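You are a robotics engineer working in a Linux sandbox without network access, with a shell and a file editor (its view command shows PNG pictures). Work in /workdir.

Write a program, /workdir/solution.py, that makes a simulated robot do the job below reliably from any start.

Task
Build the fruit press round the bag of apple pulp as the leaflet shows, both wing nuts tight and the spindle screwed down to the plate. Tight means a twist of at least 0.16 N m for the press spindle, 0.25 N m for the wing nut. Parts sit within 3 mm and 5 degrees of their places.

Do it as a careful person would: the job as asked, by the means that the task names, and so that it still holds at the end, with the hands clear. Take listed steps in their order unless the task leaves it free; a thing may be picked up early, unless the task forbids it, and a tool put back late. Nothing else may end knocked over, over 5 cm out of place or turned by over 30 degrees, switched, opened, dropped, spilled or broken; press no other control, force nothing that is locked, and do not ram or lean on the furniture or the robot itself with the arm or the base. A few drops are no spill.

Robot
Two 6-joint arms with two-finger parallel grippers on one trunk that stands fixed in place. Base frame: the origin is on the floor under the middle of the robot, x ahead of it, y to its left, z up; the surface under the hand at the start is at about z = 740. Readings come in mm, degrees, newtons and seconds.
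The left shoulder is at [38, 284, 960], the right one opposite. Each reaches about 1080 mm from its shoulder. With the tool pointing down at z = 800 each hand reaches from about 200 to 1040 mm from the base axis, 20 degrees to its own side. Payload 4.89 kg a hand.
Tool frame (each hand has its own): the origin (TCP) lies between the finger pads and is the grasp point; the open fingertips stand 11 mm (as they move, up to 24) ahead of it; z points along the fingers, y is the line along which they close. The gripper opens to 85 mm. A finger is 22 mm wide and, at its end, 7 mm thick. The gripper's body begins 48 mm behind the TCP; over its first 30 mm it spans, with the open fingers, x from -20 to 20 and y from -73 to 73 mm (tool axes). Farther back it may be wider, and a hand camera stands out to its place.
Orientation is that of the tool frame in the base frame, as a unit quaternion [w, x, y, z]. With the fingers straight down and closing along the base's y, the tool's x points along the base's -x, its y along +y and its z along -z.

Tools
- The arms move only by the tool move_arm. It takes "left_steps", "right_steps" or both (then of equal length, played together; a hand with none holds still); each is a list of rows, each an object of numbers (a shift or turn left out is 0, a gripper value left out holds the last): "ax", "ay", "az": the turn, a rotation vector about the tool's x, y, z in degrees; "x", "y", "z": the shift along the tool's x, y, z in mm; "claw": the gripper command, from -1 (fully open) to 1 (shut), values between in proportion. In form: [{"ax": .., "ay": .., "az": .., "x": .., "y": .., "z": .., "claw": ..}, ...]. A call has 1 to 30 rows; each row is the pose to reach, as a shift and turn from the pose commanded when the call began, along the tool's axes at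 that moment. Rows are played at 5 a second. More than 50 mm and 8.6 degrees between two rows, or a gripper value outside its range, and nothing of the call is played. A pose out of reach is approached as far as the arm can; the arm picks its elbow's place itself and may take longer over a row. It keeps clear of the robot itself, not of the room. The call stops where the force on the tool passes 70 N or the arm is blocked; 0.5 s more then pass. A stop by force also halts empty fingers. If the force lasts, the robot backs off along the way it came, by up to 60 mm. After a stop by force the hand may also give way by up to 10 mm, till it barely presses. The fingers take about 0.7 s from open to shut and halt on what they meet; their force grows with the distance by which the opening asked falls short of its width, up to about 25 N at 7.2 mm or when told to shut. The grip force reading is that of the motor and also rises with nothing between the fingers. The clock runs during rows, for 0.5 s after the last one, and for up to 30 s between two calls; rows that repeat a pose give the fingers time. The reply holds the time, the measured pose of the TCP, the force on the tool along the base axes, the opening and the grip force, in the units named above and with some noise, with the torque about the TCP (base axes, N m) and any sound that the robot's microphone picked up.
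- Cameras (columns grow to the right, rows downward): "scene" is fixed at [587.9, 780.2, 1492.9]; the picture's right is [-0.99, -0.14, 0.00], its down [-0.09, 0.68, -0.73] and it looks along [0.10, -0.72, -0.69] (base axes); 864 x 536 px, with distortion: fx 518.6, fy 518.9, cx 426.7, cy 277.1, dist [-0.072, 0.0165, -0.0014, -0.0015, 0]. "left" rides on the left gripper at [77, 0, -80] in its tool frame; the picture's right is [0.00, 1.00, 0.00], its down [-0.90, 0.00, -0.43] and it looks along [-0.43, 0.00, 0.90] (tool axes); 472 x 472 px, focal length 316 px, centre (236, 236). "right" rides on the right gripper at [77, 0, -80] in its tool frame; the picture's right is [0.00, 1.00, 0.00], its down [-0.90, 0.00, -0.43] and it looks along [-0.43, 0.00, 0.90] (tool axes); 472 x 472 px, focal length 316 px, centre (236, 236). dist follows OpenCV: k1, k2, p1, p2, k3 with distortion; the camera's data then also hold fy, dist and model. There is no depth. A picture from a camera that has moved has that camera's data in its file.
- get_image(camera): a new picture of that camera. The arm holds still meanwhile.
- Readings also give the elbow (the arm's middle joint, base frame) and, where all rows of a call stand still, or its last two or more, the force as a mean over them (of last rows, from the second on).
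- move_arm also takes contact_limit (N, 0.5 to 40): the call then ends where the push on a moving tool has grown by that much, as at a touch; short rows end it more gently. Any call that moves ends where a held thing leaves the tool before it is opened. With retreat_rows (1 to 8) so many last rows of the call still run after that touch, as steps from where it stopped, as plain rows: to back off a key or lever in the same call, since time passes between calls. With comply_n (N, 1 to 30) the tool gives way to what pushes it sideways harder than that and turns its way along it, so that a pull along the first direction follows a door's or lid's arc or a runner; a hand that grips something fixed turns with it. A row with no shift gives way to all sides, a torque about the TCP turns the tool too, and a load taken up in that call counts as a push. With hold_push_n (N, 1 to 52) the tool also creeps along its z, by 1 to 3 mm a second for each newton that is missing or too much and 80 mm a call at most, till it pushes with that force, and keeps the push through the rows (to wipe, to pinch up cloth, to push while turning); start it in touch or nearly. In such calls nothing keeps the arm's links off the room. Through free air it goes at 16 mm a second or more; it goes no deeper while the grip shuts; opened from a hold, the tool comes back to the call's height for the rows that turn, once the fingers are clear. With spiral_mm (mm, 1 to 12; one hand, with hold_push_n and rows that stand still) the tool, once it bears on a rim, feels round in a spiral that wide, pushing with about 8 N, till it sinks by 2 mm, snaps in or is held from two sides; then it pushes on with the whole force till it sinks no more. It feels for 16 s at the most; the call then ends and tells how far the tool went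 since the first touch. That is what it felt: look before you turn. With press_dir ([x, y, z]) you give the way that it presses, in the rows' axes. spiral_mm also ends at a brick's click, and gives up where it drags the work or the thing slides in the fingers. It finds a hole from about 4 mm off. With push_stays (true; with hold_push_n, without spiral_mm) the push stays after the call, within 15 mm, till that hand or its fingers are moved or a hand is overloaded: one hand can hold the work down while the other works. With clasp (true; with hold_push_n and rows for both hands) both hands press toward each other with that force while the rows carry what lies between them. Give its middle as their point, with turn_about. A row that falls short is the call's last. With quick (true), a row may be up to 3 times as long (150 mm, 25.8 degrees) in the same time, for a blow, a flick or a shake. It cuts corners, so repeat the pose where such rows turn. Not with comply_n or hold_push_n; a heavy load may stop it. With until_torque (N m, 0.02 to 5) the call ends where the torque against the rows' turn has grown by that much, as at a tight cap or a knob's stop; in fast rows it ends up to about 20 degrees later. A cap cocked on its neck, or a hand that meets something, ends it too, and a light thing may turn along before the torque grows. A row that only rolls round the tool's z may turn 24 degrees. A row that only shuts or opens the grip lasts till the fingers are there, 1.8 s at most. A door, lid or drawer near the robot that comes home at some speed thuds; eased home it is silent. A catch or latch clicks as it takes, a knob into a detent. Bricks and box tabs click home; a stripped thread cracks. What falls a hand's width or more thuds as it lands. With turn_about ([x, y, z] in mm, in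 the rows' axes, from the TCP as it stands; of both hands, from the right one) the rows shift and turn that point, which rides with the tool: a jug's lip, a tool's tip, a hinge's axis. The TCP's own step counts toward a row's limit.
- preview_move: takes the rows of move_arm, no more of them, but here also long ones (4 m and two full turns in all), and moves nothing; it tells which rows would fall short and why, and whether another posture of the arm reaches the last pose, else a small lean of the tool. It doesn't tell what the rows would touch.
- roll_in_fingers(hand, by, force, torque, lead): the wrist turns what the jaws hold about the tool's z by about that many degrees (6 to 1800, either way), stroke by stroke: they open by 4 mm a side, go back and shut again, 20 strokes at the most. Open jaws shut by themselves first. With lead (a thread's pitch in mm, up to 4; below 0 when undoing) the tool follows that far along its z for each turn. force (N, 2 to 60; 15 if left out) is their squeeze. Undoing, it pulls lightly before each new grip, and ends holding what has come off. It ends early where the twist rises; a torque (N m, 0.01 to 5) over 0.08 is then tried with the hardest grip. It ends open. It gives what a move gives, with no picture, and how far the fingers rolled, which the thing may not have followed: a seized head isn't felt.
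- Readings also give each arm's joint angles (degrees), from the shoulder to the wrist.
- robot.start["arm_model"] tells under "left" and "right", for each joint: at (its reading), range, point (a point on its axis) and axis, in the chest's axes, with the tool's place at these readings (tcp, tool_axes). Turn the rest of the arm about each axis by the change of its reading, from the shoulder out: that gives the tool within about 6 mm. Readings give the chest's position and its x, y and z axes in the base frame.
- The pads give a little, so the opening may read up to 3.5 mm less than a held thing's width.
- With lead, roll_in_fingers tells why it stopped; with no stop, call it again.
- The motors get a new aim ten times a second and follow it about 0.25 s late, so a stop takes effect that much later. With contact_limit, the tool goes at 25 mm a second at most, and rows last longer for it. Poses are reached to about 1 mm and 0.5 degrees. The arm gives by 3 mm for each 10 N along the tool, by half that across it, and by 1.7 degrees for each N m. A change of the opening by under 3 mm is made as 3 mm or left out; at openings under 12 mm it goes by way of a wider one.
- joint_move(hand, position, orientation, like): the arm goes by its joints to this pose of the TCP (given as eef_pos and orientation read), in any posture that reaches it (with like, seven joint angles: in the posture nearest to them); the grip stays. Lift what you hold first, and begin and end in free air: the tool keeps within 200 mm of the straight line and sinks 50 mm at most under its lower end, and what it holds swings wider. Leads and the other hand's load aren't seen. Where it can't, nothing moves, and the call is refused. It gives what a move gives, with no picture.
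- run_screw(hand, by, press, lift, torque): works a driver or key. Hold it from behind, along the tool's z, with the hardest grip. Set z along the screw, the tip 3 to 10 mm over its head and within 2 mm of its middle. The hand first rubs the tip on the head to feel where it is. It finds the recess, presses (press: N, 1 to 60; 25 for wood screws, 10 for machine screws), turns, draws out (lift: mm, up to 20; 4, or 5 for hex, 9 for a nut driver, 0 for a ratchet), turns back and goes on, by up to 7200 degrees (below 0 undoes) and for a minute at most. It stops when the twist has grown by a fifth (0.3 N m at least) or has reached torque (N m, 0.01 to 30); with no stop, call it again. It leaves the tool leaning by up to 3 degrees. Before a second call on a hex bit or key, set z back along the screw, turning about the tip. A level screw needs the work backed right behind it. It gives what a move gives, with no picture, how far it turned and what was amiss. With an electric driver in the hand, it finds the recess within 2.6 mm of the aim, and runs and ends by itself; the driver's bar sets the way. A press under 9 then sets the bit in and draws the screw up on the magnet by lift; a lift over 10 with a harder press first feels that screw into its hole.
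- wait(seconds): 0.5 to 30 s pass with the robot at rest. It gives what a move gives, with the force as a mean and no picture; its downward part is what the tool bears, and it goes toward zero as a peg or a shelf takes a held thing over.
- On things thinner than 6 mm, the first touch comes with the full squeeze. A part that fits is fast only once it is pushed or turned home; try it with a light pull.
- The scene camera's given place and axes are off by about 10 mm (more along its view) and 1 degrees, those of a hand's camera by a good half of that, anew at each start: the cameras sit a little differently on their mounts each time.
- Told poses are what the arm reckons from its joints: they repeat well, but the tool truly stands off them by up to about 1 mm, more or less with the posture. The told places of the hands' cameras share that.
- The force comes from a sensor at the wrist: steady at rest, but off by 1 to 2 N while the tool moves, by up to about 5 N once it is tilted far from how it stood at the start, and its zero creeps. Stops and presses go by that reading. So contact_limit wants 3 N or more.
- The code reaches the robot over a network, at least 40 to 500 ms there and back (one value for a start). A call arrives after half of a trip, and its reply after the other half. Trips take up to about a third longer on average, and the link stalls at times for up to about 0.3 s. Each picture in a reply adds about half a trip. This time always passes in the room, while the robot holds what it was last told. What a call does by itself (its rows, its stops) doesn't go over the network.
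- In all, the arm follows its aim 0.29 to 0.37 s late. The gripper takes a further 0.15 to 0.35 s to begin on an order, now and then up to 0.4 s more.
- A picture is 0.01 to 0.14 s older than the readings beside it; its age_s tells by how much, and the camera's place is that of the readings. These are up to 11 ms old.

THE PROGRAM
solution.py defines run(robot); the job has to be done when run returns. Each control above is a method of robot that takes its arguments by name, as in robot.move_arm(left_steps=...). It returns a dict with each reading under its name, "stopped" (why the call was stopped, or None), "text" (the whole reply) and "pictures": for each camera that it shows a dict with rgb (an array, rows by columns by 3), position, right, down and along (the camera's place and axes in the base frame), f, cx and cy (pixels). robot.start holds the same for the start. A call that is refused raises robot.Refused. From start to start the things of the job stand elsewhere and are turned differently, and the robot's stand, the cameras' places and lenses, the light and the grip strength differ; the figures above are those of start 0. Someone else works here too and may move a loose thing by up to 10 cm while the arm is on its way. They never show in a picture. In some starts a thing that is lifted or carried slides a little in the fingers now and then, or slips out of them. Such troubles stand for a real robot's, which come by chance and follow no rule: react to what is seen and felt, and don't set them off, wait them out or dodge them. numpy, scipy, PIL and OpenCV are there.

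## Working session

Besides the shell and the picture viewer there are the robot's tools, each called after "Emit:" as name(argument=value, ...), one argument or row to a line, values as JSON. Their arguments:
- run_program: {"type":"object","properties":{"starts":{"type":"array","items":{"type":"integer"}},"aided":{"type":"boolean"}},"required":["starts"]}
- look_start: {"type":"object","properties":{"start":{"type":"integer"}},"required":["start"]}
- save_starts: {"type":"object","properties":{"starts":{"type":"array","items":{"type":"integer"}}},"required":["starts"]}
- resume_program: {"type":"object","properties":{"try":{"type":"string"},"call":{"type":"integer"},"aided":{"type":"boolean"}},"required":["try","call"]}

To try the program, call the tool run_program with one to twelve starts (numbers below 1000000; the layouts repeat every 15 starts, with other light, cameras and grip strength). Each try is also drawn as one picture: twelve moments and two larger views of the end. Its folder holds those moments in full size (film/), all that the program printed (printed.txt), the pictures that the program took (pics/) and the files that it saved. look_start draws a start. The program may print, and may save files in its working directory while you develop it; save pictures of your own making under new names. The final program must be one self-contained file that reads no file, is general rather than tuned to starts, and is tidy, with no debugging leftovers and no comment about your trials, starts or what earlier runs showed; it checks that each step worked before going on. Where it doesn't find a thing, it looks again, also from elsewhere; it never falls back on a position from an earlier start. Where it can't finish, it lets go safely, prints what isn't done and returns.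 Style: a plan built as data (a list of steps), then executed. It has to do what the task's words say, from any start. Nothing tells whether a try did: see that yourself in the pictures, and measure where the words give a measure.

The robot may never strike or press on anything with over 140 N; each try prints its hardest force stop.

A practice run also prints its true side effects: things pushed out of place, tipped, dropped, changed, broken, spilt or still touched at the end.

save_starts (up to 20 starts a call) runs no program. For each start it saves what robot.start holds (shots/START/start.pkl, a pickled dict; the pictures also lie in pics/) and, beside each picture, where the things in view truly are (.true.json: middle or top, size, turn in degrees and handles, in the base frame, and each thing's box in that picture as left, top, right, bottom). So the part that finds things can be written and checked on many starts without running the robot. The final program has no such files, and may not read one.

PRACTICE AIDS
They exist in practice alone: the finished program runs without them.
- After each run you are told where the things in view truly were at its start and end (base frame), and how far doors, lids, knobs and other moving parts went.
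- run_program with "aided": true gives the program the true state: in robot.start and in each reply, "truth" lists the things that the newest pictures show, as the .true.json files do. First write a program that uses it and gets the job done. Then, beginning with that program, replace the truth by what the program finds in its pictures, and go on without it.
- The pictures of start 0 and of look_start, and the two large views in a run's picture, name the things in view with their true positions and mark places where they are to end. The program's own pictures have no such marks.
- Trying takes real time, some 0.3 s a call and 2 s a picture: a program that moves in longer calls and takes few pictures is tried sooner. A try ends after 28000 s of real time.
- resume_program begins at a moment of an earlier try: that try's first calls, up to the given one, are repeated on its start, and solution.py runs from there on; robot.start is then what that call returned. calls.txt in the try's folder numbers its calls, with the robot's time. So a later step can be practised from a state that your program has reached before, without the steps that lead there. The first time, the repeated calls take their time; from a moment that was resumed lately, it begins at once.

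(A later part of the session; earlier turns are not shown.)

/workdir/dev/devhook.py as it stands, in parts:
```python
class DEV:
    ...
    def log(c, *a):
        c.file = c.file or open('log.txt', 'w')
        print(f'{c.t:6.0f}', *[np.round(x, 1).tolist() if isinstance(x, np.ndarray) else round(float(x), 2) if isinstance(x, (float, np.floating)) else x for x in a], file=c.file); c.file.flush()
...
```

Emit:
run_program(
  starts=[0,1,9,14],
  aided=true,
)

```text
start 0: the program ran to its end; ended at 2003 s after 1025 calls; force stops 0; side effects: none; picture: runs/021_start0/film.png
truly, at the start (base frame, mm): press pan middle [783.0, 2.0, 834.0], turned -178.0 degrees; stave middle [831.0, 481.0, 786.0], turned 10.0 degrees; stave middle [647.0, 142.0, 786.0], turned -74.0 degrees; stave middle [641.0, 382.0, 786.0], turned 175.0 degrees; stave middle [751.0, 185.0, 786.0], turned -105.0 degrees; stave middle [635.0, 237.0, 786.0], turned 90.0 degrees; stave middle [709.0, 173.0, 786.0], turned 84.0 degrees; stave middle [694.0, 128.0, 786.0], turned 7.0 degrees; stave middle [915.0, 207.0, 786.0], turned 39.0 degrees; muslin pulp bag middle [807.0, -190.0, 778.0], turned 6.0 degrees; steel hoop middle [879.0, 360.0, 748.0], turned -180.0 degrees; pressing plate middle [1007.0, -170.0, 762.0], turned -87.0 degrees; cross beam middle [673.0, -303.0, 751.0], turned 106.0 degrees; wing nut middle [920.0, -219.0, 750.0], turned -73.0 degrees; wing nut middle [942.0, -5.0, 750.0], turned 121.0 degrees; press spindle middle [921.0, -323.0, 794.0], turned -105.0 degrees
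truly, at the end (base frame, mm): press pan middle [727.0, -7.0, 834.0], turned -173.0 degrees; stave middle [677.0, -3.0, 836.0], turned -105.0 degrees; stave middle [702.0, 29.0, 836.0], turned -150.0 degrees; stave middle [774.0, 9.0, 836.0], turned -60.0 degrees; stave middle [742.0, 33.0, 836.0], turned -16.0 degrees; muslin pulp bag middle [728.0, -17.0, 823.0], turned 7.0 degrees; steel hoop middle [728.0, -18.0, 877.0], turned 54.0 degrees; pressing plate middle [729.0, -17.0, 878.0], turned -67.0 degrees; cross beam middle [729.0, -18.0, 916.0], turned 7.0 degrees; wing nut middle [828.0, -6.0, 931.0], turned 119.0 degrees; wing nut middle [857.0, 104.0, 750.0], turned 60.0 degrees; press spindle middle [921.0, -323.0, 794.0], turned -105.0 degrees
Trouble at 'put stave 6 in its socket': the stave does not go into its seat
Trouble at 'tighten wing nut 1 on its post': the right arm did not get where it was sent
Trouble at 'tighten wing nut 1 on its post': the right arm did not get where it was sent
Trouble at 'tighten wing nut 1 on its post': the fingers have lost the nut
Trouble at 'put wing nut 2 on its post': the left arm did not get where it was sent
Trouble at 'put wing nut 2 on its post': the left arm did not get where it was sent
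Trouble at 'put wing nut 2 on its post': the left arm did not get where it was sent
Trouble at 'put wing nut 2 on its post': the left arm did not get where it was sent
Not done: put wing nut 2 on its post; tighten wing nut 2 on its post; put the spindle in the beam; tighten the spindle in the beam

start 1: the program ran to its end; ended at 1654 s after 764 calls; force stops 0; side effects: none; picture: runs/021_start1/film.png
truly, at the start (base frame, mm): press pan middle [849.0, 59.0, 834.0], turned -60.0 degrees; stave middle [820.0, 321.0, 786.0], turned -35.0 degrees; stave middle [831.0, 251.0, 745.0], turned -100.0 degrees; stave middle [640.0, 340.0, 786.0], turned 24.0 degrees; stave middle [776.0, 466.0, 786.0], turned 17.0 degrees; stave middle [680.0, 181.0, 786.0], turned -115.0 degrees; stave middle [948.0, 280.0, 786.0], turned 140.0 degrees; stave middle [714.0, 495.0, 786.0], turned -151.0 degrees; stave middle [833.0, 370.0, 786.0], turned 35.0 degrees; muslin pulp bag middle [781.0, -185.0, 778.0], turned -9.0 degrees; steel hoop middle [977.0, 418.0, 748.0], turned -39.0 degrees; pressing plate middle [958.0, -160.0, 762.0], turned -80.0 degrees; cross beam middle [648.0, -142.0, 751.0], turned 77.0 degrees; wing nut middle [732.0, -391.0, 750.0], turned 5.0 degrees; wing nut middle [914.0, -293.0, 750.0], turned 81.0 degrees; press spindle middle [985.0, -351.0, 794.0], turned -79.0 degrees
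truly, at the end (base frame, mm): press pan middle [776.0, 59.0, 834.0], turned -62.0 degrees; stave middle [819.0, 105.0, 836.0], turned -40.0 degrees; stave middle [780.0, 117.0, 836.0], turned 5.0 degrees; stave middle [732.0, 59.0, 836.0], turned -84.0 degrees; stave middle [744.0, 98.0, 836.0], turned -130.0 degrees; stave middle [838.0, 69.0, 836.0], turned -85.0 degrees; steel hoop middle [784.0, 64.0, 877.0], turned 170.0 degrees; pressing plate middle [785.0, 64.0, 878.0], turned -54.0 degrees; cross beam middle [784.0, 62.0, 929.0], turned -61.0 degrees; wing nut middle [732.0, -391.0, 750.0], turned 5.0 degrees; wing nut middle [914.0, -293.0, 750.0], turned 81.0 degrees; press spindle middle [985.0, -351.0, 794.0], turned -79.0 degrees
Trouble at 'put the beam on the posts': the beam has left the fingers
Trouble at 'put the beam on the posts': no beam is to be had
Trouble at 'put the beam on the posts': no beam is to be had
Trouble at 'put the beam on the posts': no beam is to be had
Not done: put the beam on the posts; put wing nut 1 on its post; tighten wing nut 1 on its post; put wing nut 2 on its post; tighten wing nut 2 on its post; put the spindle in the beam; tighten the spindle in the beam

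start 9: the program ran to its end; ended at 1150 s after 566 calls; force stops 0; side effects: none; picture: runs/021_start9/film.png
truly, at the start (base frame, mm): press pan middle [877.0, 238.0, 834.0], turned -178.0 degrees; stave middle [874.0, 681.0, 786.0], turned -34.0 degrees; stave middle [818.0, 585.0, 786.0], turned -111.0 degrees; stave middle [764.0, 270.0, 745.0], turned -115.0 degrees; stave middle [826.0, 670.0, 786.0], turned -165.0 degrees; stave middle [752.0, 714.0, 786.0], turned 49.0 degrees; stave middle [671.0, 330.0, 745.0], turned -31.0 degrees; stave middle [654.0, 733.0, 786.0], turned 91.0 degrees; stave middle [691.0, 728.0, 786.0], turned -58.0 degrees; muslin pulp bag middle [768.0, 25.0, 778.0], turned 19.0 degrees; steel hoop middle [926.0, 439.0, 748.0], turned -172.0 degrees; pressing plate middle [916.0, 20.0, 762.0], turned -90.0 degrees; cross beam middle [751.0, -250.0, 751.0], turned -42.0 degrees; wing nut middle [644.0, -35.0, 750.0], turned 23.0 degrees; wing nut middle [881.0, -193.0, 750.0], turned -91.0 degrees; press spindle middle [951.0, -103.0, 794.0], turned -74.0 degrees
truly, at the end (base frame, mm): press pan middle [818.0, 265.0, 834.0], turned 177.0 degrees; stave middle [767.0, 237.0, 836.0], turned 110.0 degrees; stave middle [867.0, 273.0, 836.0], turned -70.0 degrees; stave middle [770.0, 277.0, 836.0], turned -115.0 degrees; stave middle [800.0, 305.0, 836.0], turned 20.0 degrees; stave middle [840.0, 303.0, 836.0], turned 155.0 degrees; muslin pulp bag middle [817.0, 254.0, 823.0], turned -4.0 degrees; steel hoop middle [818.0, 254.0, 877.0], turned 50.0 degrees; pressing plate middle [818.0, 253.0, 878.0], turned -93.0 degrees; cross beam middle [818.0, 256.0, 916.0], turned -3.0 degrees; wing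 nut middle [917.0, 250.0, 933.0], turned 107.0 degrees; wing nut middle [881.0, -193.0, 750.0], turned -91.0 degrees; press spindle middle [951.0, -103.0, 794.0], turned -74.0 degrees; stave rack middle [731.0, 483.0, 751.0], turned -95.0 degrees; short divider middle [680.0, -814.0, 766.0], turned -90.0 degrees
Trouble at 'tighten wing nut 1 on its post': the left arm did not get where it was sent
Trouble at 'tighten wing nut 1 on its post': the left arm did not get where it was sent
Trouble at 'tighten wing nut 1 on its post': the fingers have lost the nut
Trouble at 'tighten wing nut 1 on its post': the fingers did not get their hold
Not done: tighten wing nut 1 on its post; put wing nut 2 on its post; tighten wing nut 2 on its post; put the spindle in the beam; tighten the spindle in the beam

start 14: the program ran to its end; ended at 733 s after 398 calls; force stops 0; side effects: fp bag is still touched; picture: runs/021_start14/film.png
truly, at the start (base frame, mm): press pan middle [890.0, 124.0, 834.0], turned -83.0 degrees; stave middle [788.0, 422.0, 794.0], turned 101.0 degrees; stave middle [642.0, 249.0, 786.0], turned 138.0 degrees; stave middle [647.0, 173.0, 786.0], turned 170.0 degrees; stave middle [629.0, 454.0, 786.0], turned -145.0 degrees; stave middle [902.0, 539.0, 786.0], turned 114.0 degrees; stave middle [695.0, 359.0, 786.0], turned 43.0 degrees; stave middle [733.0, 10.0, 786.0], turned 91.0 degrees; stave middle [692.0, 590.0, 786.0], turned -45.0 degrees; muslin pulp bag middle [805.0, -85.0, 778.0], turned 0.0 degrees; steel hoop middle [937.0, 393.0, 748.0], turned 99.0 degrees; pressing plate middle [1030.0, -158.0, 762.0], turned -62.0 degrees; cross beam middle [678.0, -189.0, 751.0], turned -101.0 degrees; wing nut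 middle [804.0, -220.0, 750.0], turned 178.0 degrees; wing nut middle [837.0, -275.0, 750.0], turned 53.0 degrees; press spindle middle [918.0, -212.0, 794.0], turned -91.0 degrees
truly, at the end (base frame, mm): press pan middle [817.0, 141.0, 834.0], turned -80.0 degrees; stave middle [788.0, 422.0, 794.0], turned 101.0 degrees; stave middle [642.0, 249.0, 786.0], turned 138.0 degrees; stave middle [647.0, 173.0, 786.0], turned 170.0 degrees; stave middle [629.0, 454.0, 786.0], turned -145.0 degrees; stave middle [902.0, 539.0, 786.0], turned 114.0 degrees; stave middle [695.0, 359.0, 786.0], turned 43.0 degrees; stave middle [733.0, 10.0, 786.0], turned 91.0 degrees; stave middle [692.0, 590.0, 786.0], turned -45.0 degrees; muslin pulp bag middle [524.0, 560.0, 1048.0], turned 180.0 degrees; steel hoop middle [937.0, 393.0, 748.0], turned 99.0 degrees; pressing plate middle [1030.0, -158.0, 762.0], turned -62.0 degrees; cross beam middle [678.0, -189.0, 751.0], turned -101.0 degrees; wing nut middle [804.0, -220.0, 750.0], turned 178.0 degrees; wing nut middle [837.0, -275.0, 750.0], turned 53.0 degrees; press spindle middle [918.0, -212.0, 794.0], turned -91.0 degrees
Trouble at 'put the bag in the pan': something is in the way of the bag
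Trouble at 'put the bag in the pan': the bag does not go into its seat
Trouble at 'put the bag in the pan': the bag does not go into its seat
Trouble at 'put the bag in the pan': something is in the way of the bag
Not done: put the bag in the pan; put stave 1 in its socket; put stave 2 in its socket; put stave 3 in its socket; put stave 4 in its socket; put stave 5 in its socket; put stave 6 in its socket; put stave 7 in its socket; put stave 8 in its socket; put the hoop on the staves; put the plate on the bag; put the beam on the posts; put wing nut 1 on its post; tighten wing nut 1 on its post; put wing nut 2 on its post; tighten wing nut 2 on its post; put the spindle in the beam; tighten the spindle in the beam
```

```bash
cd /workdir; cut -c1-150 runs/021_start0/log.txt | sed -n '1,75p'
```

```text
     0 STEP find the parts call 0 cpu 1
    42 mount left 1.0
    86 mount right 1.0
    86 SURVEY missing [] cpu 28.07 pan(783,-5,801) hoo(879,361,747) pla(1007,-169,752) bag(806,-189,778) bea(673,-303,748) spi(921,-323,813) sta(831,4
    86 STEP bring the pan within reach call 50 cpu 28
   121 PULL left [783.5, -7.8, 740.0] -178.0 -> [723.5, -27.8, 740.0] -178.0
   126    #25 press pan share 0.78 d [-0.5, -1.1, -0.2] a [0.0, -0.0, -0.0] ERR [-0.4, -0.6, -0.2] y-0 tilt 0.0/0
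   133    gripped 15.5 of 16 at [-0.2, 0.1, -0.4] F [-3.2, 1.5, 0.4]
   137    pulled [11.9, 6.3, 0.0] 0.45 15.5
   141    #26 press pan share 0.84 d [1.4, 5.4, -0.3] a [-0.0, -0.0, 0.0] ERR [-0.1, -1.8, -0.5] y-0 tilt 0.0/0
   141 PULL left [731.5, -18.1, 739.5] -177.26 -> [721.5, -18.1, 739.5] -177.26
   154    #27 press pan share 0.59 d [0.8, 1.7, -0.1] a [0.0, -0.0, 0.7] ERR [0.6, -0.1, -0.5] y0 tilt 0.0/0
   162    gripped 16.0 of 16 at [-0.5, 0.4, -0.3] F [-1.4, 0.5, 0.2]
   163    pulled [12.9, 1.6, -0.2] 0.19 15.5
   168    #28 press pan share 0.60 d [-0.5, 0.8, 0.5] a [-0.0, -0.0, 0.0] ERR [0.7, 0.9, -0.0] y1 tilt 0.0/0
   168 PULL left [727.5, -15.5, 740.0] -176.19 -> [717.5, -15.5, 740.0] -176.19
   174    #29 press pan share 0.65 d [-0.1, 0.0, -0.3] a [-0.1, 0.0, -0.1] ERR [0.7, 0.9, -0.3] y1 tilt 0.1/0
   180    gripped 16.0 of 16 at [-0.7, 0.6, -0.0] F [-1.9, 0.9, 0.3]
   181    pulled [11.6, 0.4, -0.3] 0.22 15.5
   185    #30 press pan share 0.59 d [-0.5, 0.6, 0.3] a [-0.0, -0.0, 0.2] ERR [1.4, 0.8, 0.1] y1 tilt 0.0/0
   185 STEP put the bag in the pan call 81 cpu 44
   185 LEG bag right tilt 12 w 57 [806.0, -189.4, 746.3] -> the bag in the pan
   199    #31 part bag share 0.79 d [1.0, -0.1, 0.3] a [0.0, -0.1, 2.0] ERR [-0.0, 0.5, 1.6] y2 tilt 0.1/0
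   206    gripped 57.2 of 57 at [0.3, 0.4, -0.1] F [0.2, -0.2, 1.0]
   212    #32 hand bag share 0.60 d [0.0, -0.0, 1.8] a [-0.0, -0.6, 0.7] ERR [-0.5, -0.0, -0.1] y1 tilt 0.8/0
   212    #32 press pan share 0.80 d [-1.0, -1.1, -0.1] a [0.0, -0.0, -0.3] ERR [0.4, -0.3, -0.0] y0 tilt 0.0/0
   215    #33 hand bag share 0.58 d [-0.1, -0.0, 0.0] a [-0.1, -0.4, 0.5] ERR [0.3, 0.3, -0.4] y-0 tilt 0.3/1
   215    #33 press pan share 0.89 d [0.1, 0.2, 0.0] a [-0.0, -0.0, 0.1] ERR [0.5, -0.0, -0.0] y0 tilt 0.0/0
   220    lowered [-0.1, 0.4, 0.2] True
   224    #34 seated bag share 0.58 d [0.4, 1.0, 0.6] a [-0.3, -1.2, -0.3] ERR [0.7, 0.7, 0.6] y-0 tilt 1.2/0
   224 STEP put stave 1 in its socket call 99 cpu 44
   224 LEG stave left tilt 0 w 10 [694.7, 129.0, 739.4] -> stave 1 in its socket
   235    #35 part stave share 0.98 d [0.3, -0.7, -0.3] a [-0.0, -0.1, -0.0] ERR [1.0, 0.3, -0.9] y-0 tilt 0.1/0
   241    gripped 10.0 of 10 at [0.1, 0.5, 0.2] F [0.1, 0.1, 0.2]
   246    #36 hand stave share 0.82 d [-0.2, -0.2, 0.9] a [0.4, -0.3, 0.3] ERR [1.2, -0.1, -2.4] y-0 tilt 0.5/0
   246    #36 press pan share 0.86 d [1.0, 0.1, -0.1] a [0.1, 0.0, -0.0] ERR [1.5, -0.0, -0.1] y0 tilt 0.1/0
   252    #37 hand stave share 0.92 d [-0.6, 0.1, -0.5] a [-0.1, 1.0, -0.1] ERR [0.8, -0.8, -1.5] y-0 tilt 1.1/0
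   252    #37 press pan share 0.75 d [-0.1, -0.3, 0.3] a [0.0, -0.0, -0.0] ERR [1.3, -0.2, 0.2] y0 tilt 0.0/0
   258    lowered [-0.4, -0.2, -1.3] True
   262    #38 seated stave share 0.78 d [-0.6, 0.8, -0.4] a [-0.0, 0.4, 0.2] ERR [0.2, 0.5, -0.2] y-0 tilt 0.4/0
   262 STEP put stave 2 in its socket call 117 cpu 46
   262 LEG stave left tilt 0 w 10 [647.7, 142.8, 739.2] -> stave 2 in its socket
   272    #39 part stave share 0.88 d [-0.6, -0.0, -0.3] a [0.1, 0.0, -0.8] ERR [0.1, 0.8, -1.1] y-0 tilt 0.1/0
   278    gripped 10.0 of 10 at [-0.0, -0.1, -0.1] F [0.2, 0.4, -0.1]
   286    #40 hand stave share 0.88 d [-0.3, 0.1, 0.2] a [-0.1, -0.5, 0.2] ERR [1.6, 0.2, -1.1] y-0 tilt 0.4/0
   286    #40 press pan share 0.75 d [0.2, 0.5, 0.2] a [-0.0, -0.1, -0.5] ERR [1.6, 0.3, 0.4] y-0 tilt 0.1/0
   292    #41 hand stave share 0.66 d [-0.1, -0.2, 0.1] a [0.3, 0.1, 0.1] ERR [1.1, -0.3, -1.3] y0 tilt 0.5/1
   292    #41 press pan share 0.73 d [-0.1, 0.0, -0.5] a [-0.0, -0.1, -0.1] ERR [1.6, 0.3, -0.2] y-0 tilt 0.1/0
   298    lowered [-0.3, -0.2, -1.2] True
   301    #42 seated stave share 0.73 d [-0.9, -0.1, -0.3] a [-0.5, 0.4, 0.1] ERR [0.3, -0.2, -0.5] y0 tilt 0.7/0
   301 STEP put stave 3 in its socket call 135 cpu 49
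   301 LEG stave left tilt 0 w 10 [709.6, 174.0, 739.6] -> stave 3 in its socket
   307    #43 part stave share 0.97 d [-0.2, 0.1, -0.3] a [0.1, -0.0, -0.7] ERR [0.4, 1.1, -0.7] y-0 tilt 0.1/0
   313    gripped 10.0 of 10 at [0.0, -0.4, -0.0] F [0.0, 0.7, 0.0]
   319    #44 hand stave share 0.91 d [0.4, 0.1, 0.7] a [-0.1, -0.1, 0.1] ERR [1.1, 0.6, -1.4] y0 tilt 0.2/0
   319    #44 press pan share 0.74 d [-0.2, 0.7, -0.2] a [-0.0, -0.1, 0.1] ERR [1.5, 1.0, -0.3] y-0 tilt 0.1/0
   325    #45 hand stave share 0.74 d [0.1, -0.0, 0.0] a [-0.0, 0.1, -0.0] ERR [0.9, 0.5, -1.2] y0 tilt 0.2/0
   325    #45 press pan share 0.64 d [0.1, -0.3, 0.0] a [0.0, -0.0, -0.2] ERR [1.7, 0.7, -0.3] y-1 tilt 0.0/0
   331    lowered [0.3, 0.1, -1.0] True
   334    #46 seated stave share 0.91 d [-0.3, -0.1, -0.1] a [0.2, 0.1, 0.3] ERR [0.3, 0.7, -0.4] y0 tilt 0.2/0
   334 STEP put stave 4 in its socket call 152 cpu 50
   334 LEG stave left tilt 0 w 10 [752.0, 186.3, 740.0] -> stave 4 in its socket
   340    #47 part stave share 0.96 d [-0.1, 0.1, -0.4] a [0.2, -0.0, -0.7] ERR [1.0, 1.4, -0.4] y-0 tilt 0.2/0
   345    gripped 10.0 of 10 at [0.1, 0.4, 0.2] F [0.2, 0.4, 0.0]
   356    #48 hand stave share 0.69 d [-0.5, 0.1, 0.7] a [-0.2, 0.4, 0.2] ERR [0.2, -1.3, -1.1] y0 tilt 0.4/0
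   356    #48 press pan share 0.76 d [-0.8, -0.7, -0.5] a [0.0, -0.0, 0.4] ERR [0.9, 0.0, -0.8] y-0 tilt 0.0/0
   362    #49 hand stave share 0.91 d [0.6, -0.1, 1.3] a [0.1, 0.7, -0.1] ERR [-0.1, -0.2, -2.5] y-0 tilt 1.0/1
   362    #49 press pan share 0.74 d [-0.4, -0.2, 0.4] a [0.0, -0.0, 0.0] ERR [0.5, -0.1, -0.4] y-0 tilt 0.0/0
   368    lowered [0.2, 0.0, -1.7] True
   371    #50 seated stave share 0.82 d [1.0, -0.2, -0.5] a [-0.2, -0.5, 0.5] ERR [0.5, 0.5, -0.9] y1 tilt 0.6/0
   371 STEP put stave 5 in its socket call 170 cpu 52
   371 LEG stave left tilt 0 w 10 [636.1, 237.7, 739.9] -> stave 5 in its socket
   382    #51 part stave share 0.90 d [-0.4, -0.1, -0.3] a [0.1, 0.1, 0.4] ERR [0.7, 0.6, -0.3] y0 tilt 0.1/0
   388    gripped 10.0 of 10 at [0.6, 0.5, 0.5] F [0.1, 0.5, 0.3]
   397    #52 hand stave share 0.68 d [-0.5, 0.1, 0.1] a [-0.1, 0.8, 0.2] ERR [1.1, -0.5, -0.8] y0 tilt 0.6/0
```

```bash
cd /workdir; cat > dev/lg.py <<'E'
import sys,re
f=sys.argv[1]; a=float(sys.argv[2]) if len(sys.argv)>2 else 0; b=float(sys.argv[3]) if len(sys.argv)>3 else 1e9; mode=sys.argv[4] if len(sys.argv)>4 else 'all'
for l in open(f'/workdir/runs/{f}/log.txt'):
    try: t=float(l.split()[0])
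    except: continue
    if not a<=t<=b: continue
    if mode=='odd':
        m=re.search(r'share ([0-9.]+)',l); e=re.search(r'ERR \[(.*?)\]',l); d=re.search(r' d \[(.*?)\]',l); lo=re.search(r'lowered \[(.*?)\]',l)
        big=lambda x,k: x and max(abs(float(v)) for v in x.group(1).split(','))>k
        if m and float(m.group(1))>.5 and not big(e,2.6) and not big(d,2.5): continue
        if 'STEP' in l or 'gripped' in l or (lo and not big(lo,2.2)) or ('stroke' in l and 'True' in l): continue
        if 'LEG stave' in l and 'tilt 0' in l and 'socket' in l: continue
    print(re.sub(r'\s+',' ',l.replace(', ',',').replace('[','').replace(']','').replace('-0.0','0').replace('0.0,','0,'))[:170].strip())
E
python dev/lg.py 021_start0 400 2100 odd | head -70
```

```text
437 #57 hand stave share 0.68 d 2.6,0.3,0.3 a -0.4,2.6,0.3 ERR -0.5,0.9,-0.7 y-0 tilt 3.0/0
442 lowered 0.1,0.4,15.1 True
459 TEXT the left tool went since the first touch: -2.4,-0.9,-2.5
459 felt -2.3,-0.5,12.6 F -0.4,1.0,7.8
464 #58 hand stave share 0.74 d -1.8,-0.3,-0.2 a 0.3,-0.8,-0.4 ERR 0.7,0.3,-3.0 y0 tilt 0.7/4
470 #59 hand stave share 0.74 d 1.3,-0.1,-0.4 a 0.3,2.1,0.4 ERR -0.2,0.8,-2.9 y-0 tilt 2.1/4
475 lowered -0.4,0,13.1 True
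493 TEXT the left tool went since the first touch: -3.3,-0.1,-4.2
493 felt -3.6,0.1,8.6 F -0.5,0.9,7.7
498 #60 hand stave share 0.76 d -0.5,0.1,0.7 a -0.2,-0.7,-0.3 ERR 0.3,0.8,-6.7 y-0 tilt 0.8/8
504 #61 hand stave share 0.60 d -0.3,0,-0.7 a 0,5.1,0 ERR 0.3,0.7,-6.2 y-1 tilt 4.8/8
510 lowered 0,-0.2,8.8 True
527 TEXT the left tool went since the first touch: -2.7,-1.4,-3.8
527 felt -3.1,-1.8,4.8 F -1.1,1.3,7.9
537 #62 hand stave share 0.70 d -2.4,-0.2,-1.6 a 0.2,-1.1,-0.2 ERR 4.6,3.7,-7.5 y0 tilt 1.3/10
541 lowered 0.1,0.4,-4.7 False
544 TROUBLE the stave does not go into its seat | carry_out < fit
632 SURVEY missing cpu 70.3 pan(722,-12,799) hoo(879,361,747) pla(1007,-169,752) bea(673,-303,748) spi(921,-323,813) sta(919,210,786) sta(831,481,786) sta(641,383,787) n
741 #97 press pan share 0.50 d 0.1,0.1,-0.4 a 0,-0.1,0.1 ERR 1.2,-0.7,-1.9 y-0 tilt 0.2/0
746 lowered 0,0.2,14.6 True
749 TEXT the left tool went since the first touch: 0,0.4,-13.6
749 TEXT stopped in row 3 (left hand): it sank and bears again,or is held from two sides; the commanded pose is now the measured one
749 felt -0.1,1.1,0.6 F -0.2,1.2,3.9
752 LEG hoop left tilt 0 w 20 879.7,360.7,740.0 -> the hoop on the staves
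789 LEG plate right tilt 24 w 30 1007.3,-169.5,740.0 -> the plate on the bag
829 LEG beam right tilt 0 w 36 673.0,-303.1,740.0 -> the beam on the posts
865 lowered 0.4,0.3,21.2 True
872 TEXT the right tool went since the first touch: 0.5,-1.6,-0.8
872 TEXT stopped in row 3 (right hand): it sank and bears again,or is held from two sides; the commanded pose is now the measured one
872 felt 0.2,-1.2,-2.9 F -0.2,-1.5,3.0
876 LEG nut right tilt 0 w 16.5 920.1,-218.1,740.0 -> wing nut 1 on its post
919 pull 4.73
926 TEXT right hand out of reach,approached as far as the arm can: row 1 (row 1: joint 6 at its end (1 is at the shoulder); short by 1.0 mm and 6.0 degrees)
928 TEXT right hand out of reach,approached as far as the arm can: row 1 (row 1: joint 6 at its end (1 is at the shoulder); short by 1.0 mm and 7.0 degrees)
928 TROUBLE the right arm did not get where it was sent | move < screw
932 TEXT right hand out of reach,approached as far as the arm can: row 1 (row 1: joint 6 at its end (1 is at the shoulder); short by 1.0 mm and 7.0 degrees)
933 TEXT right hand out of reach,approached as far as the arm can: row 1 (row 1: joint 6 at its end (1 is at the shoulder); short by 33.0 mm and 2.0 degrees)
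933 TROUBLE the right arm did not get where it was sent | move < travel < pictures_from_above < survey < recover
1024 SURVEY missing cpu 83.98 pan(721,-12,801) spi(921,-323,813) nut(942,-4,749)
1069 TEXT right hand out of reach,approached as far as the arm can: row 7 (row 7: joint 6 at its end (1 is at the shoulder); short by 1.0 mm and 7.0 degrees)
1086 TEXT right hand out of reach,approached as far as the arm can: row 4 (row 4: joint 6 at its end (1 is at the shoulder); short by 1.0 mm and 3.0 degrees)
1093 TEXT right hand out of reach,approached as far as the arm can: row 1 (row 1: joint 6 at its end (1 is at the shoulder); short by 1.0 mm and 16.0 degrees)
1101 TEXT right hand out of reach,approached as far as the arm can: row 1 (row 1: joint 6 at its end (1 is at the shoulder); short by 1.0 mm and 18.0 degrees)
1131 TEXT right hand out of reach,approached as far as the arm can: row 7 (row 7: joint 6 at its end (1 is at the shoulder); short by 2.0 mm and 12.0 degrees)
1142 TEXT right hand out of reach,approached as far as the arm can: row 10 (row 10: joint 6 at its end (1 is at the shoulder); short by 1.0 mm and 10.0 degrees)
1149 TEXT right hand out of reach,approached as far as the arm can: row 1 (row 1: joint 6 at its end (1 is at the shoulder); short by 1.0 mm and 19.0 degrees)
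1156 TEXT right hand out of reach,approached as far as the arm can: row 1 (row 1: joint 6 at its end (1 is at the shoulder); short by 1.0 mm and 19.0 degrees)
1169 TEXT right hand out of reach,approached as far as the arm can: row 10 (row 10: joint 6 at its end (1 is at the shoulder); short by 1.0 mm and 3.0 degrees)
1180 TEXT right hand out of reach,approached as far as the arm can: row 10 (row 10: joint 6 at its end (1 is at the shoulder); short by 1.0 mm and 5.0 degrees)
1187 TEXT right hand out of reach,approached as far as the arm can: row 1 (row 1: joint 6 at its end (1 is at the shoulder); short by 1.0 mm and 17.0 degrees)
1194 TEXT right hand out of reach,approached as far as the arm can: row 1 (row 1: joint 6 at its end (1 is at the shoulder); short by 1.0 mm and 19.0 degrees)
1201 TROUBLE the fingers have lost the nut | screw
1292 SURVEY missing cpu 91.22 pan(721,-12,801) spi(921,-323,813) nut(942,-4,749)
1305 #164 press pan share 0.36 d 4.0,-2.3,0.9 a -0.1,0,0.7 ERR -0.7,0.7,1.5 y5 tilt 5.8/0
1325 stroke 120 free False 827.2,-4.8,953.4 F -0.3,1.8,1.6 M 04 w 14.8 roll -64.13
1328 tighten -68.13 M 0.04 w 14.8 F 3.9,0.4,0.1
1332 tighten -72.13 M 0.08 w 14.8 F 5.4,0,-0.4
1336 tighten -76.13 M 0.09 w 14.8 F 7.6,0.2,-1.2
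1340 tighten -80.13 M 0.14 w 14.8 F 10.7,-0.3,-0.8
1344 tighten -84.13 M 0.17 w 14.8 F 13.1,-2.8,-0.7
1348 tighten -88.13 M 0.18 w 14.8 F 13.8,-2.9,-0.8
1352 tighten -92.13 M 0.18 w 14.8 F 13.4,-3.5,-1.2
1356 tighten -96.13 M 0.19 w 14.8 F 14.8,-2.5,0.4
1360 tighten -100.13 M 0.19 w 14.8 F 15.8,-5.2,1.4
1364 tighten -104.13 M 0.18 w 14.8 F 15.0,-4.8,1.0
1367 tighten -108.13 M 0.2 w 14.8 F 15.7,-4.6,1.5
1371 tighten -112.13 M 0.22 w 14.8 F 17.2,-5.6,3.2
1375 tighten -116.13 M 0.22 w 14.8 F 16.8,-7.1,3.0
1379 tighten -120.13 M 0.23 w 14.8 F 17.0,-6.8,3.7
1383 tighten -124.13 M 0.21 w 14.8 F 18.0,-6.6,4.5Exception ignored on flushing sys.stdout:
BrokenPipeError: [Errno 32] Broken pipe
```

```bash
cd /workdir; wc -l dev/p*.py dev/devhook.py; cat dev/p1_base.py
```

```text
  154 dev/p1_base.py
  199 dev/p2_edges.py
  109 dev/p3_parts.py
  223 dev/p4_see.py
  428 dev/p5_plan.py
  137 dev/p6_arm.py
  407 dev/p7_job.py
   59 dev/devhook.py
 1716 total
"""Builds the fruit press: pan, bag, eight staves, hoop, plate, beam, two wing nuts, spindle.

Units are mm, degrees, N and N m; poses are 4 x 4 matrices in the robot's base frame.
"""
import functools
import itertools
from dataclasses import dataclass, field

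import cv2
import numpy as np
from scipy import ndimage
from scipy.spatial import ConvexHull
from scipy.spatial.transform import Rotation

TABLE = 740.0
HANDS = ("left", "right")
X, Y, Z = np.eye(3)


class Trouble(Exception):
    """A step did not go as planned."""


# ---------------------------------------------------------------- geometry

def turn(vector):
    """The pose that turns by a rotation vector in degrees."""
    pose = np.eye(4)
    angle = float(np.linalg.norm(vector))
    if angle > 1e-9:
        pose[:3, :3] = cv2.Rodrigues(np.radians(np.asarray(vector, float)))[0]
    return pose


def shift(x=0.0, y=0.0, z=0.0):
    pose = np.eye(4)
    pose[:3, 3] = x, y, z
    return pose


def stand(x, y, z, yaw=0.0):
    """An upright pose."""
    return shift(x, y, z) @ turn(Z * yaw)


def inverse(pose):
    back = np.eye(4)
    back[:3, :3] = pose[:3, :3].T
    back[:3, 3] = -pose[:3, :3].T @ pose[:3, 3]
    return back


def carry(pose, points):
    return np.asarray(points, float) @ pose[:3, :3].T + pose[:3, 3]


def rotvec(pose):
    return np.degrees(Rotation.from_matrix(pose[:3, :3]).as_rotvec())


def heading(degrees):
    angle = np.radians(degrees)
    return np.stack([np.cos(angle), np.sin(angle), 0 * angle], -1)


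def yaw_of(pose):
    return float(np.degrees(np.arctan2(pose[1, 0], pose[0, 0])))


def lean_of(pose):
    return float(np.degrees(np.arccos(np.clip(pose[2, 2], -1, 1))))


def wrap(angle, period=360.0):
    return (angle + period / 2) % period - period / 2


def norm(vectors):
    return np.linalg.norm(vectors, axis=-1)


def unit(vectors):
    return vectors / np.maximum(norm(vectors), 1e-9)[..., None]


def gap(a, b):
    """Distance and angle between two poses."""
    cosine = (np.trace(a[:3, :3].T @ b[:3, :3]) - 1) / 2
    return float(norm(a[:3, 3] - b[:3, 3])), float(np.degrees(np.arccos(np.clip(cosine, -1, 1))))


def between(a, b, step, angle_step=7.0):
    """Poses on the straight way from a to b, without a."""
    distance, angle = gap(a, b)
    count = max(1, int(np.ceil(max(distance / step, angle / angle_step))))
    swing = rotvec(inverse(a) @ b)
    return [shift(*(b[:3, 3] - a[:3, 3]) * k / count) @ a @ turn(swing * k / count) for k in range(1, count + 1)]


def pointing(yaw=0.0, tilt=0.0, roll=0.0):
    """The tool pointing down, its camera behind the heading `yaw`; `tilt` swings the fingers ahead."""
    return turn(Z * yaw) @ turn(-Y * tilt) @ turn(X * roll) @ np.diag([-1.0, 1.0, -1.0, 1.0])


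# ---------------------------------------------------------------- kinematics

ARM_FOOT = np.array([60.0, 420.0, 960.0])
UPPER_ARM, FOREARM, WRIST_SIDE, WRIST_AHEAD, TOOL_LENGTH = 425.0, 392.0, 134.0, 100.0, 242.0
MAX_STRETCH = 809.0
MAX_ROLL = 168.0
MIRROR = {"left": np.eye(4), "right": np.diag([1.0, -1.0, 1.0, 1.0])}


def solve_arm(hand, pose):
    """Joint angles for a tool pose, and the stretch from shoulder to wrist that it takes."""
    pose = MIRROR[hand] @ pose @ MIRROR[hand]
    (xx, _, zx, px), (xy, _, zy, py), (xz, _, zz, pz) = pose[:3].tolist()
    wx, wy, wz = px - TOOL_LENGTH * zx - ARM_FOOT[0], py - TOOL_LENGTH * zy - ARM_FOOT[1], pz - TOOL_LENGTH * zz - ARM_FOOT[2]
    swing = np.arctan2(wy, wx) + np.arcsin(min(1.0, WRIST_SIDE / np.hypot(wx, wy)))
    c, s = np.cos(swing), np.sin(swing)
    z_out, z_side, x_out, x_side = zx * c + zy * s, zy * c - zx * s, xx * c + xy * s, xy * c - xx * s
    pitch = np.arctan2(-z_out, -zz)
    a_out, a_up = np.cos(pitch), -np.sin(pitch)
    out, up = wx * c + wy * s - WRIST_AHEAD * a_out, wz - WRIST_AHEAD * a_up
    stretch = np.hypot(out, up)
    elbow = np.arccos(max(-1.0, min(1.0, (stretch ** 2 - UPPER_ARM ** 2 - FOREARM ** 2) / (2 * UPPER_ARM * FOREARM))))
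    shoulder = np.arctan2(out, up) - np.arctan2(FOREARM * np.sin(elbow), UPPER_ARM + FOREARM * np.cos(elbow))
    across = -a_up * z_side * x_out + (a_up * z_out - a_out * zz) * x_side + a_out * z_side * xz
    roll = np.arctan2(-across, -(x_out * a_out + xz * a_up))
    return np.degrees([-swing, shoulder, elbow, shoulder + elbow - pitch, np.arccos(max(-1.0, min(1.0, -z_side))), roll]), stretch


def joints_for(hand, pose, spare=0.0):
    """Joint angles for a tool pose, or None where it is out of reach or has less than `spare` mm or degrees left."""
    joints, stretch = solve_arm(hand, pose)
    fine = 260 < stretch <= MAX_STRETCH - spare and abs(joints[5]) <= MAX_ROLL - spare and abs(joints[4] - 90) < 65 - spare and joints[3] < 260 - spare
    return joints if fine else None


def arm_shape(hand, joints):
    """The tool pose for these joint angles, and the arm's corners from the shoulder to the wrist."""
    swing, shoulder, elbow, wrist, side, roll = np.radians(joints)
    out, left = np.array([np.cos(swing), -np.sin(swing), 0]), np.array([np.sin(swing), np.cos(swing), 0])
    bend = ARM_FOOT + UPPER_ARM * (np.sin(shoulder) * out + np.cos(shoulder) * Z) - 7 * left
    first = bend + FOREARM * (np.sin(shoulder + elbow) * out + np.cos(shoulder + elbow) * Z)
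    second = first - (WRIST_SIDE - 7) * left
    pitch = shoulder + elbow - wrist
    ahead, down = np.cos(pitch) * out - np.sin(pitch) * Z, -np.sin(pitch) * out - np.cos(pitch) * Z
    third = second + WRIST_AHEAD * ahead
    z = np.sin(side) * down - np.cos(side) * left
    x = -np.cos(roll) * ahead - np.sin(roll) * (np.sin(side) * left + np.cos(side) * down)
    pose = np.eye(4)
    pose[:3] = np.stack([x, np.cross(z, x), z, third + TOOL_LENGTH * z], 1)
    return MIRROR[hand] @ pose @ MIRROR[hand], carry(MIRROR[hand], [bend, first, second, third])
```

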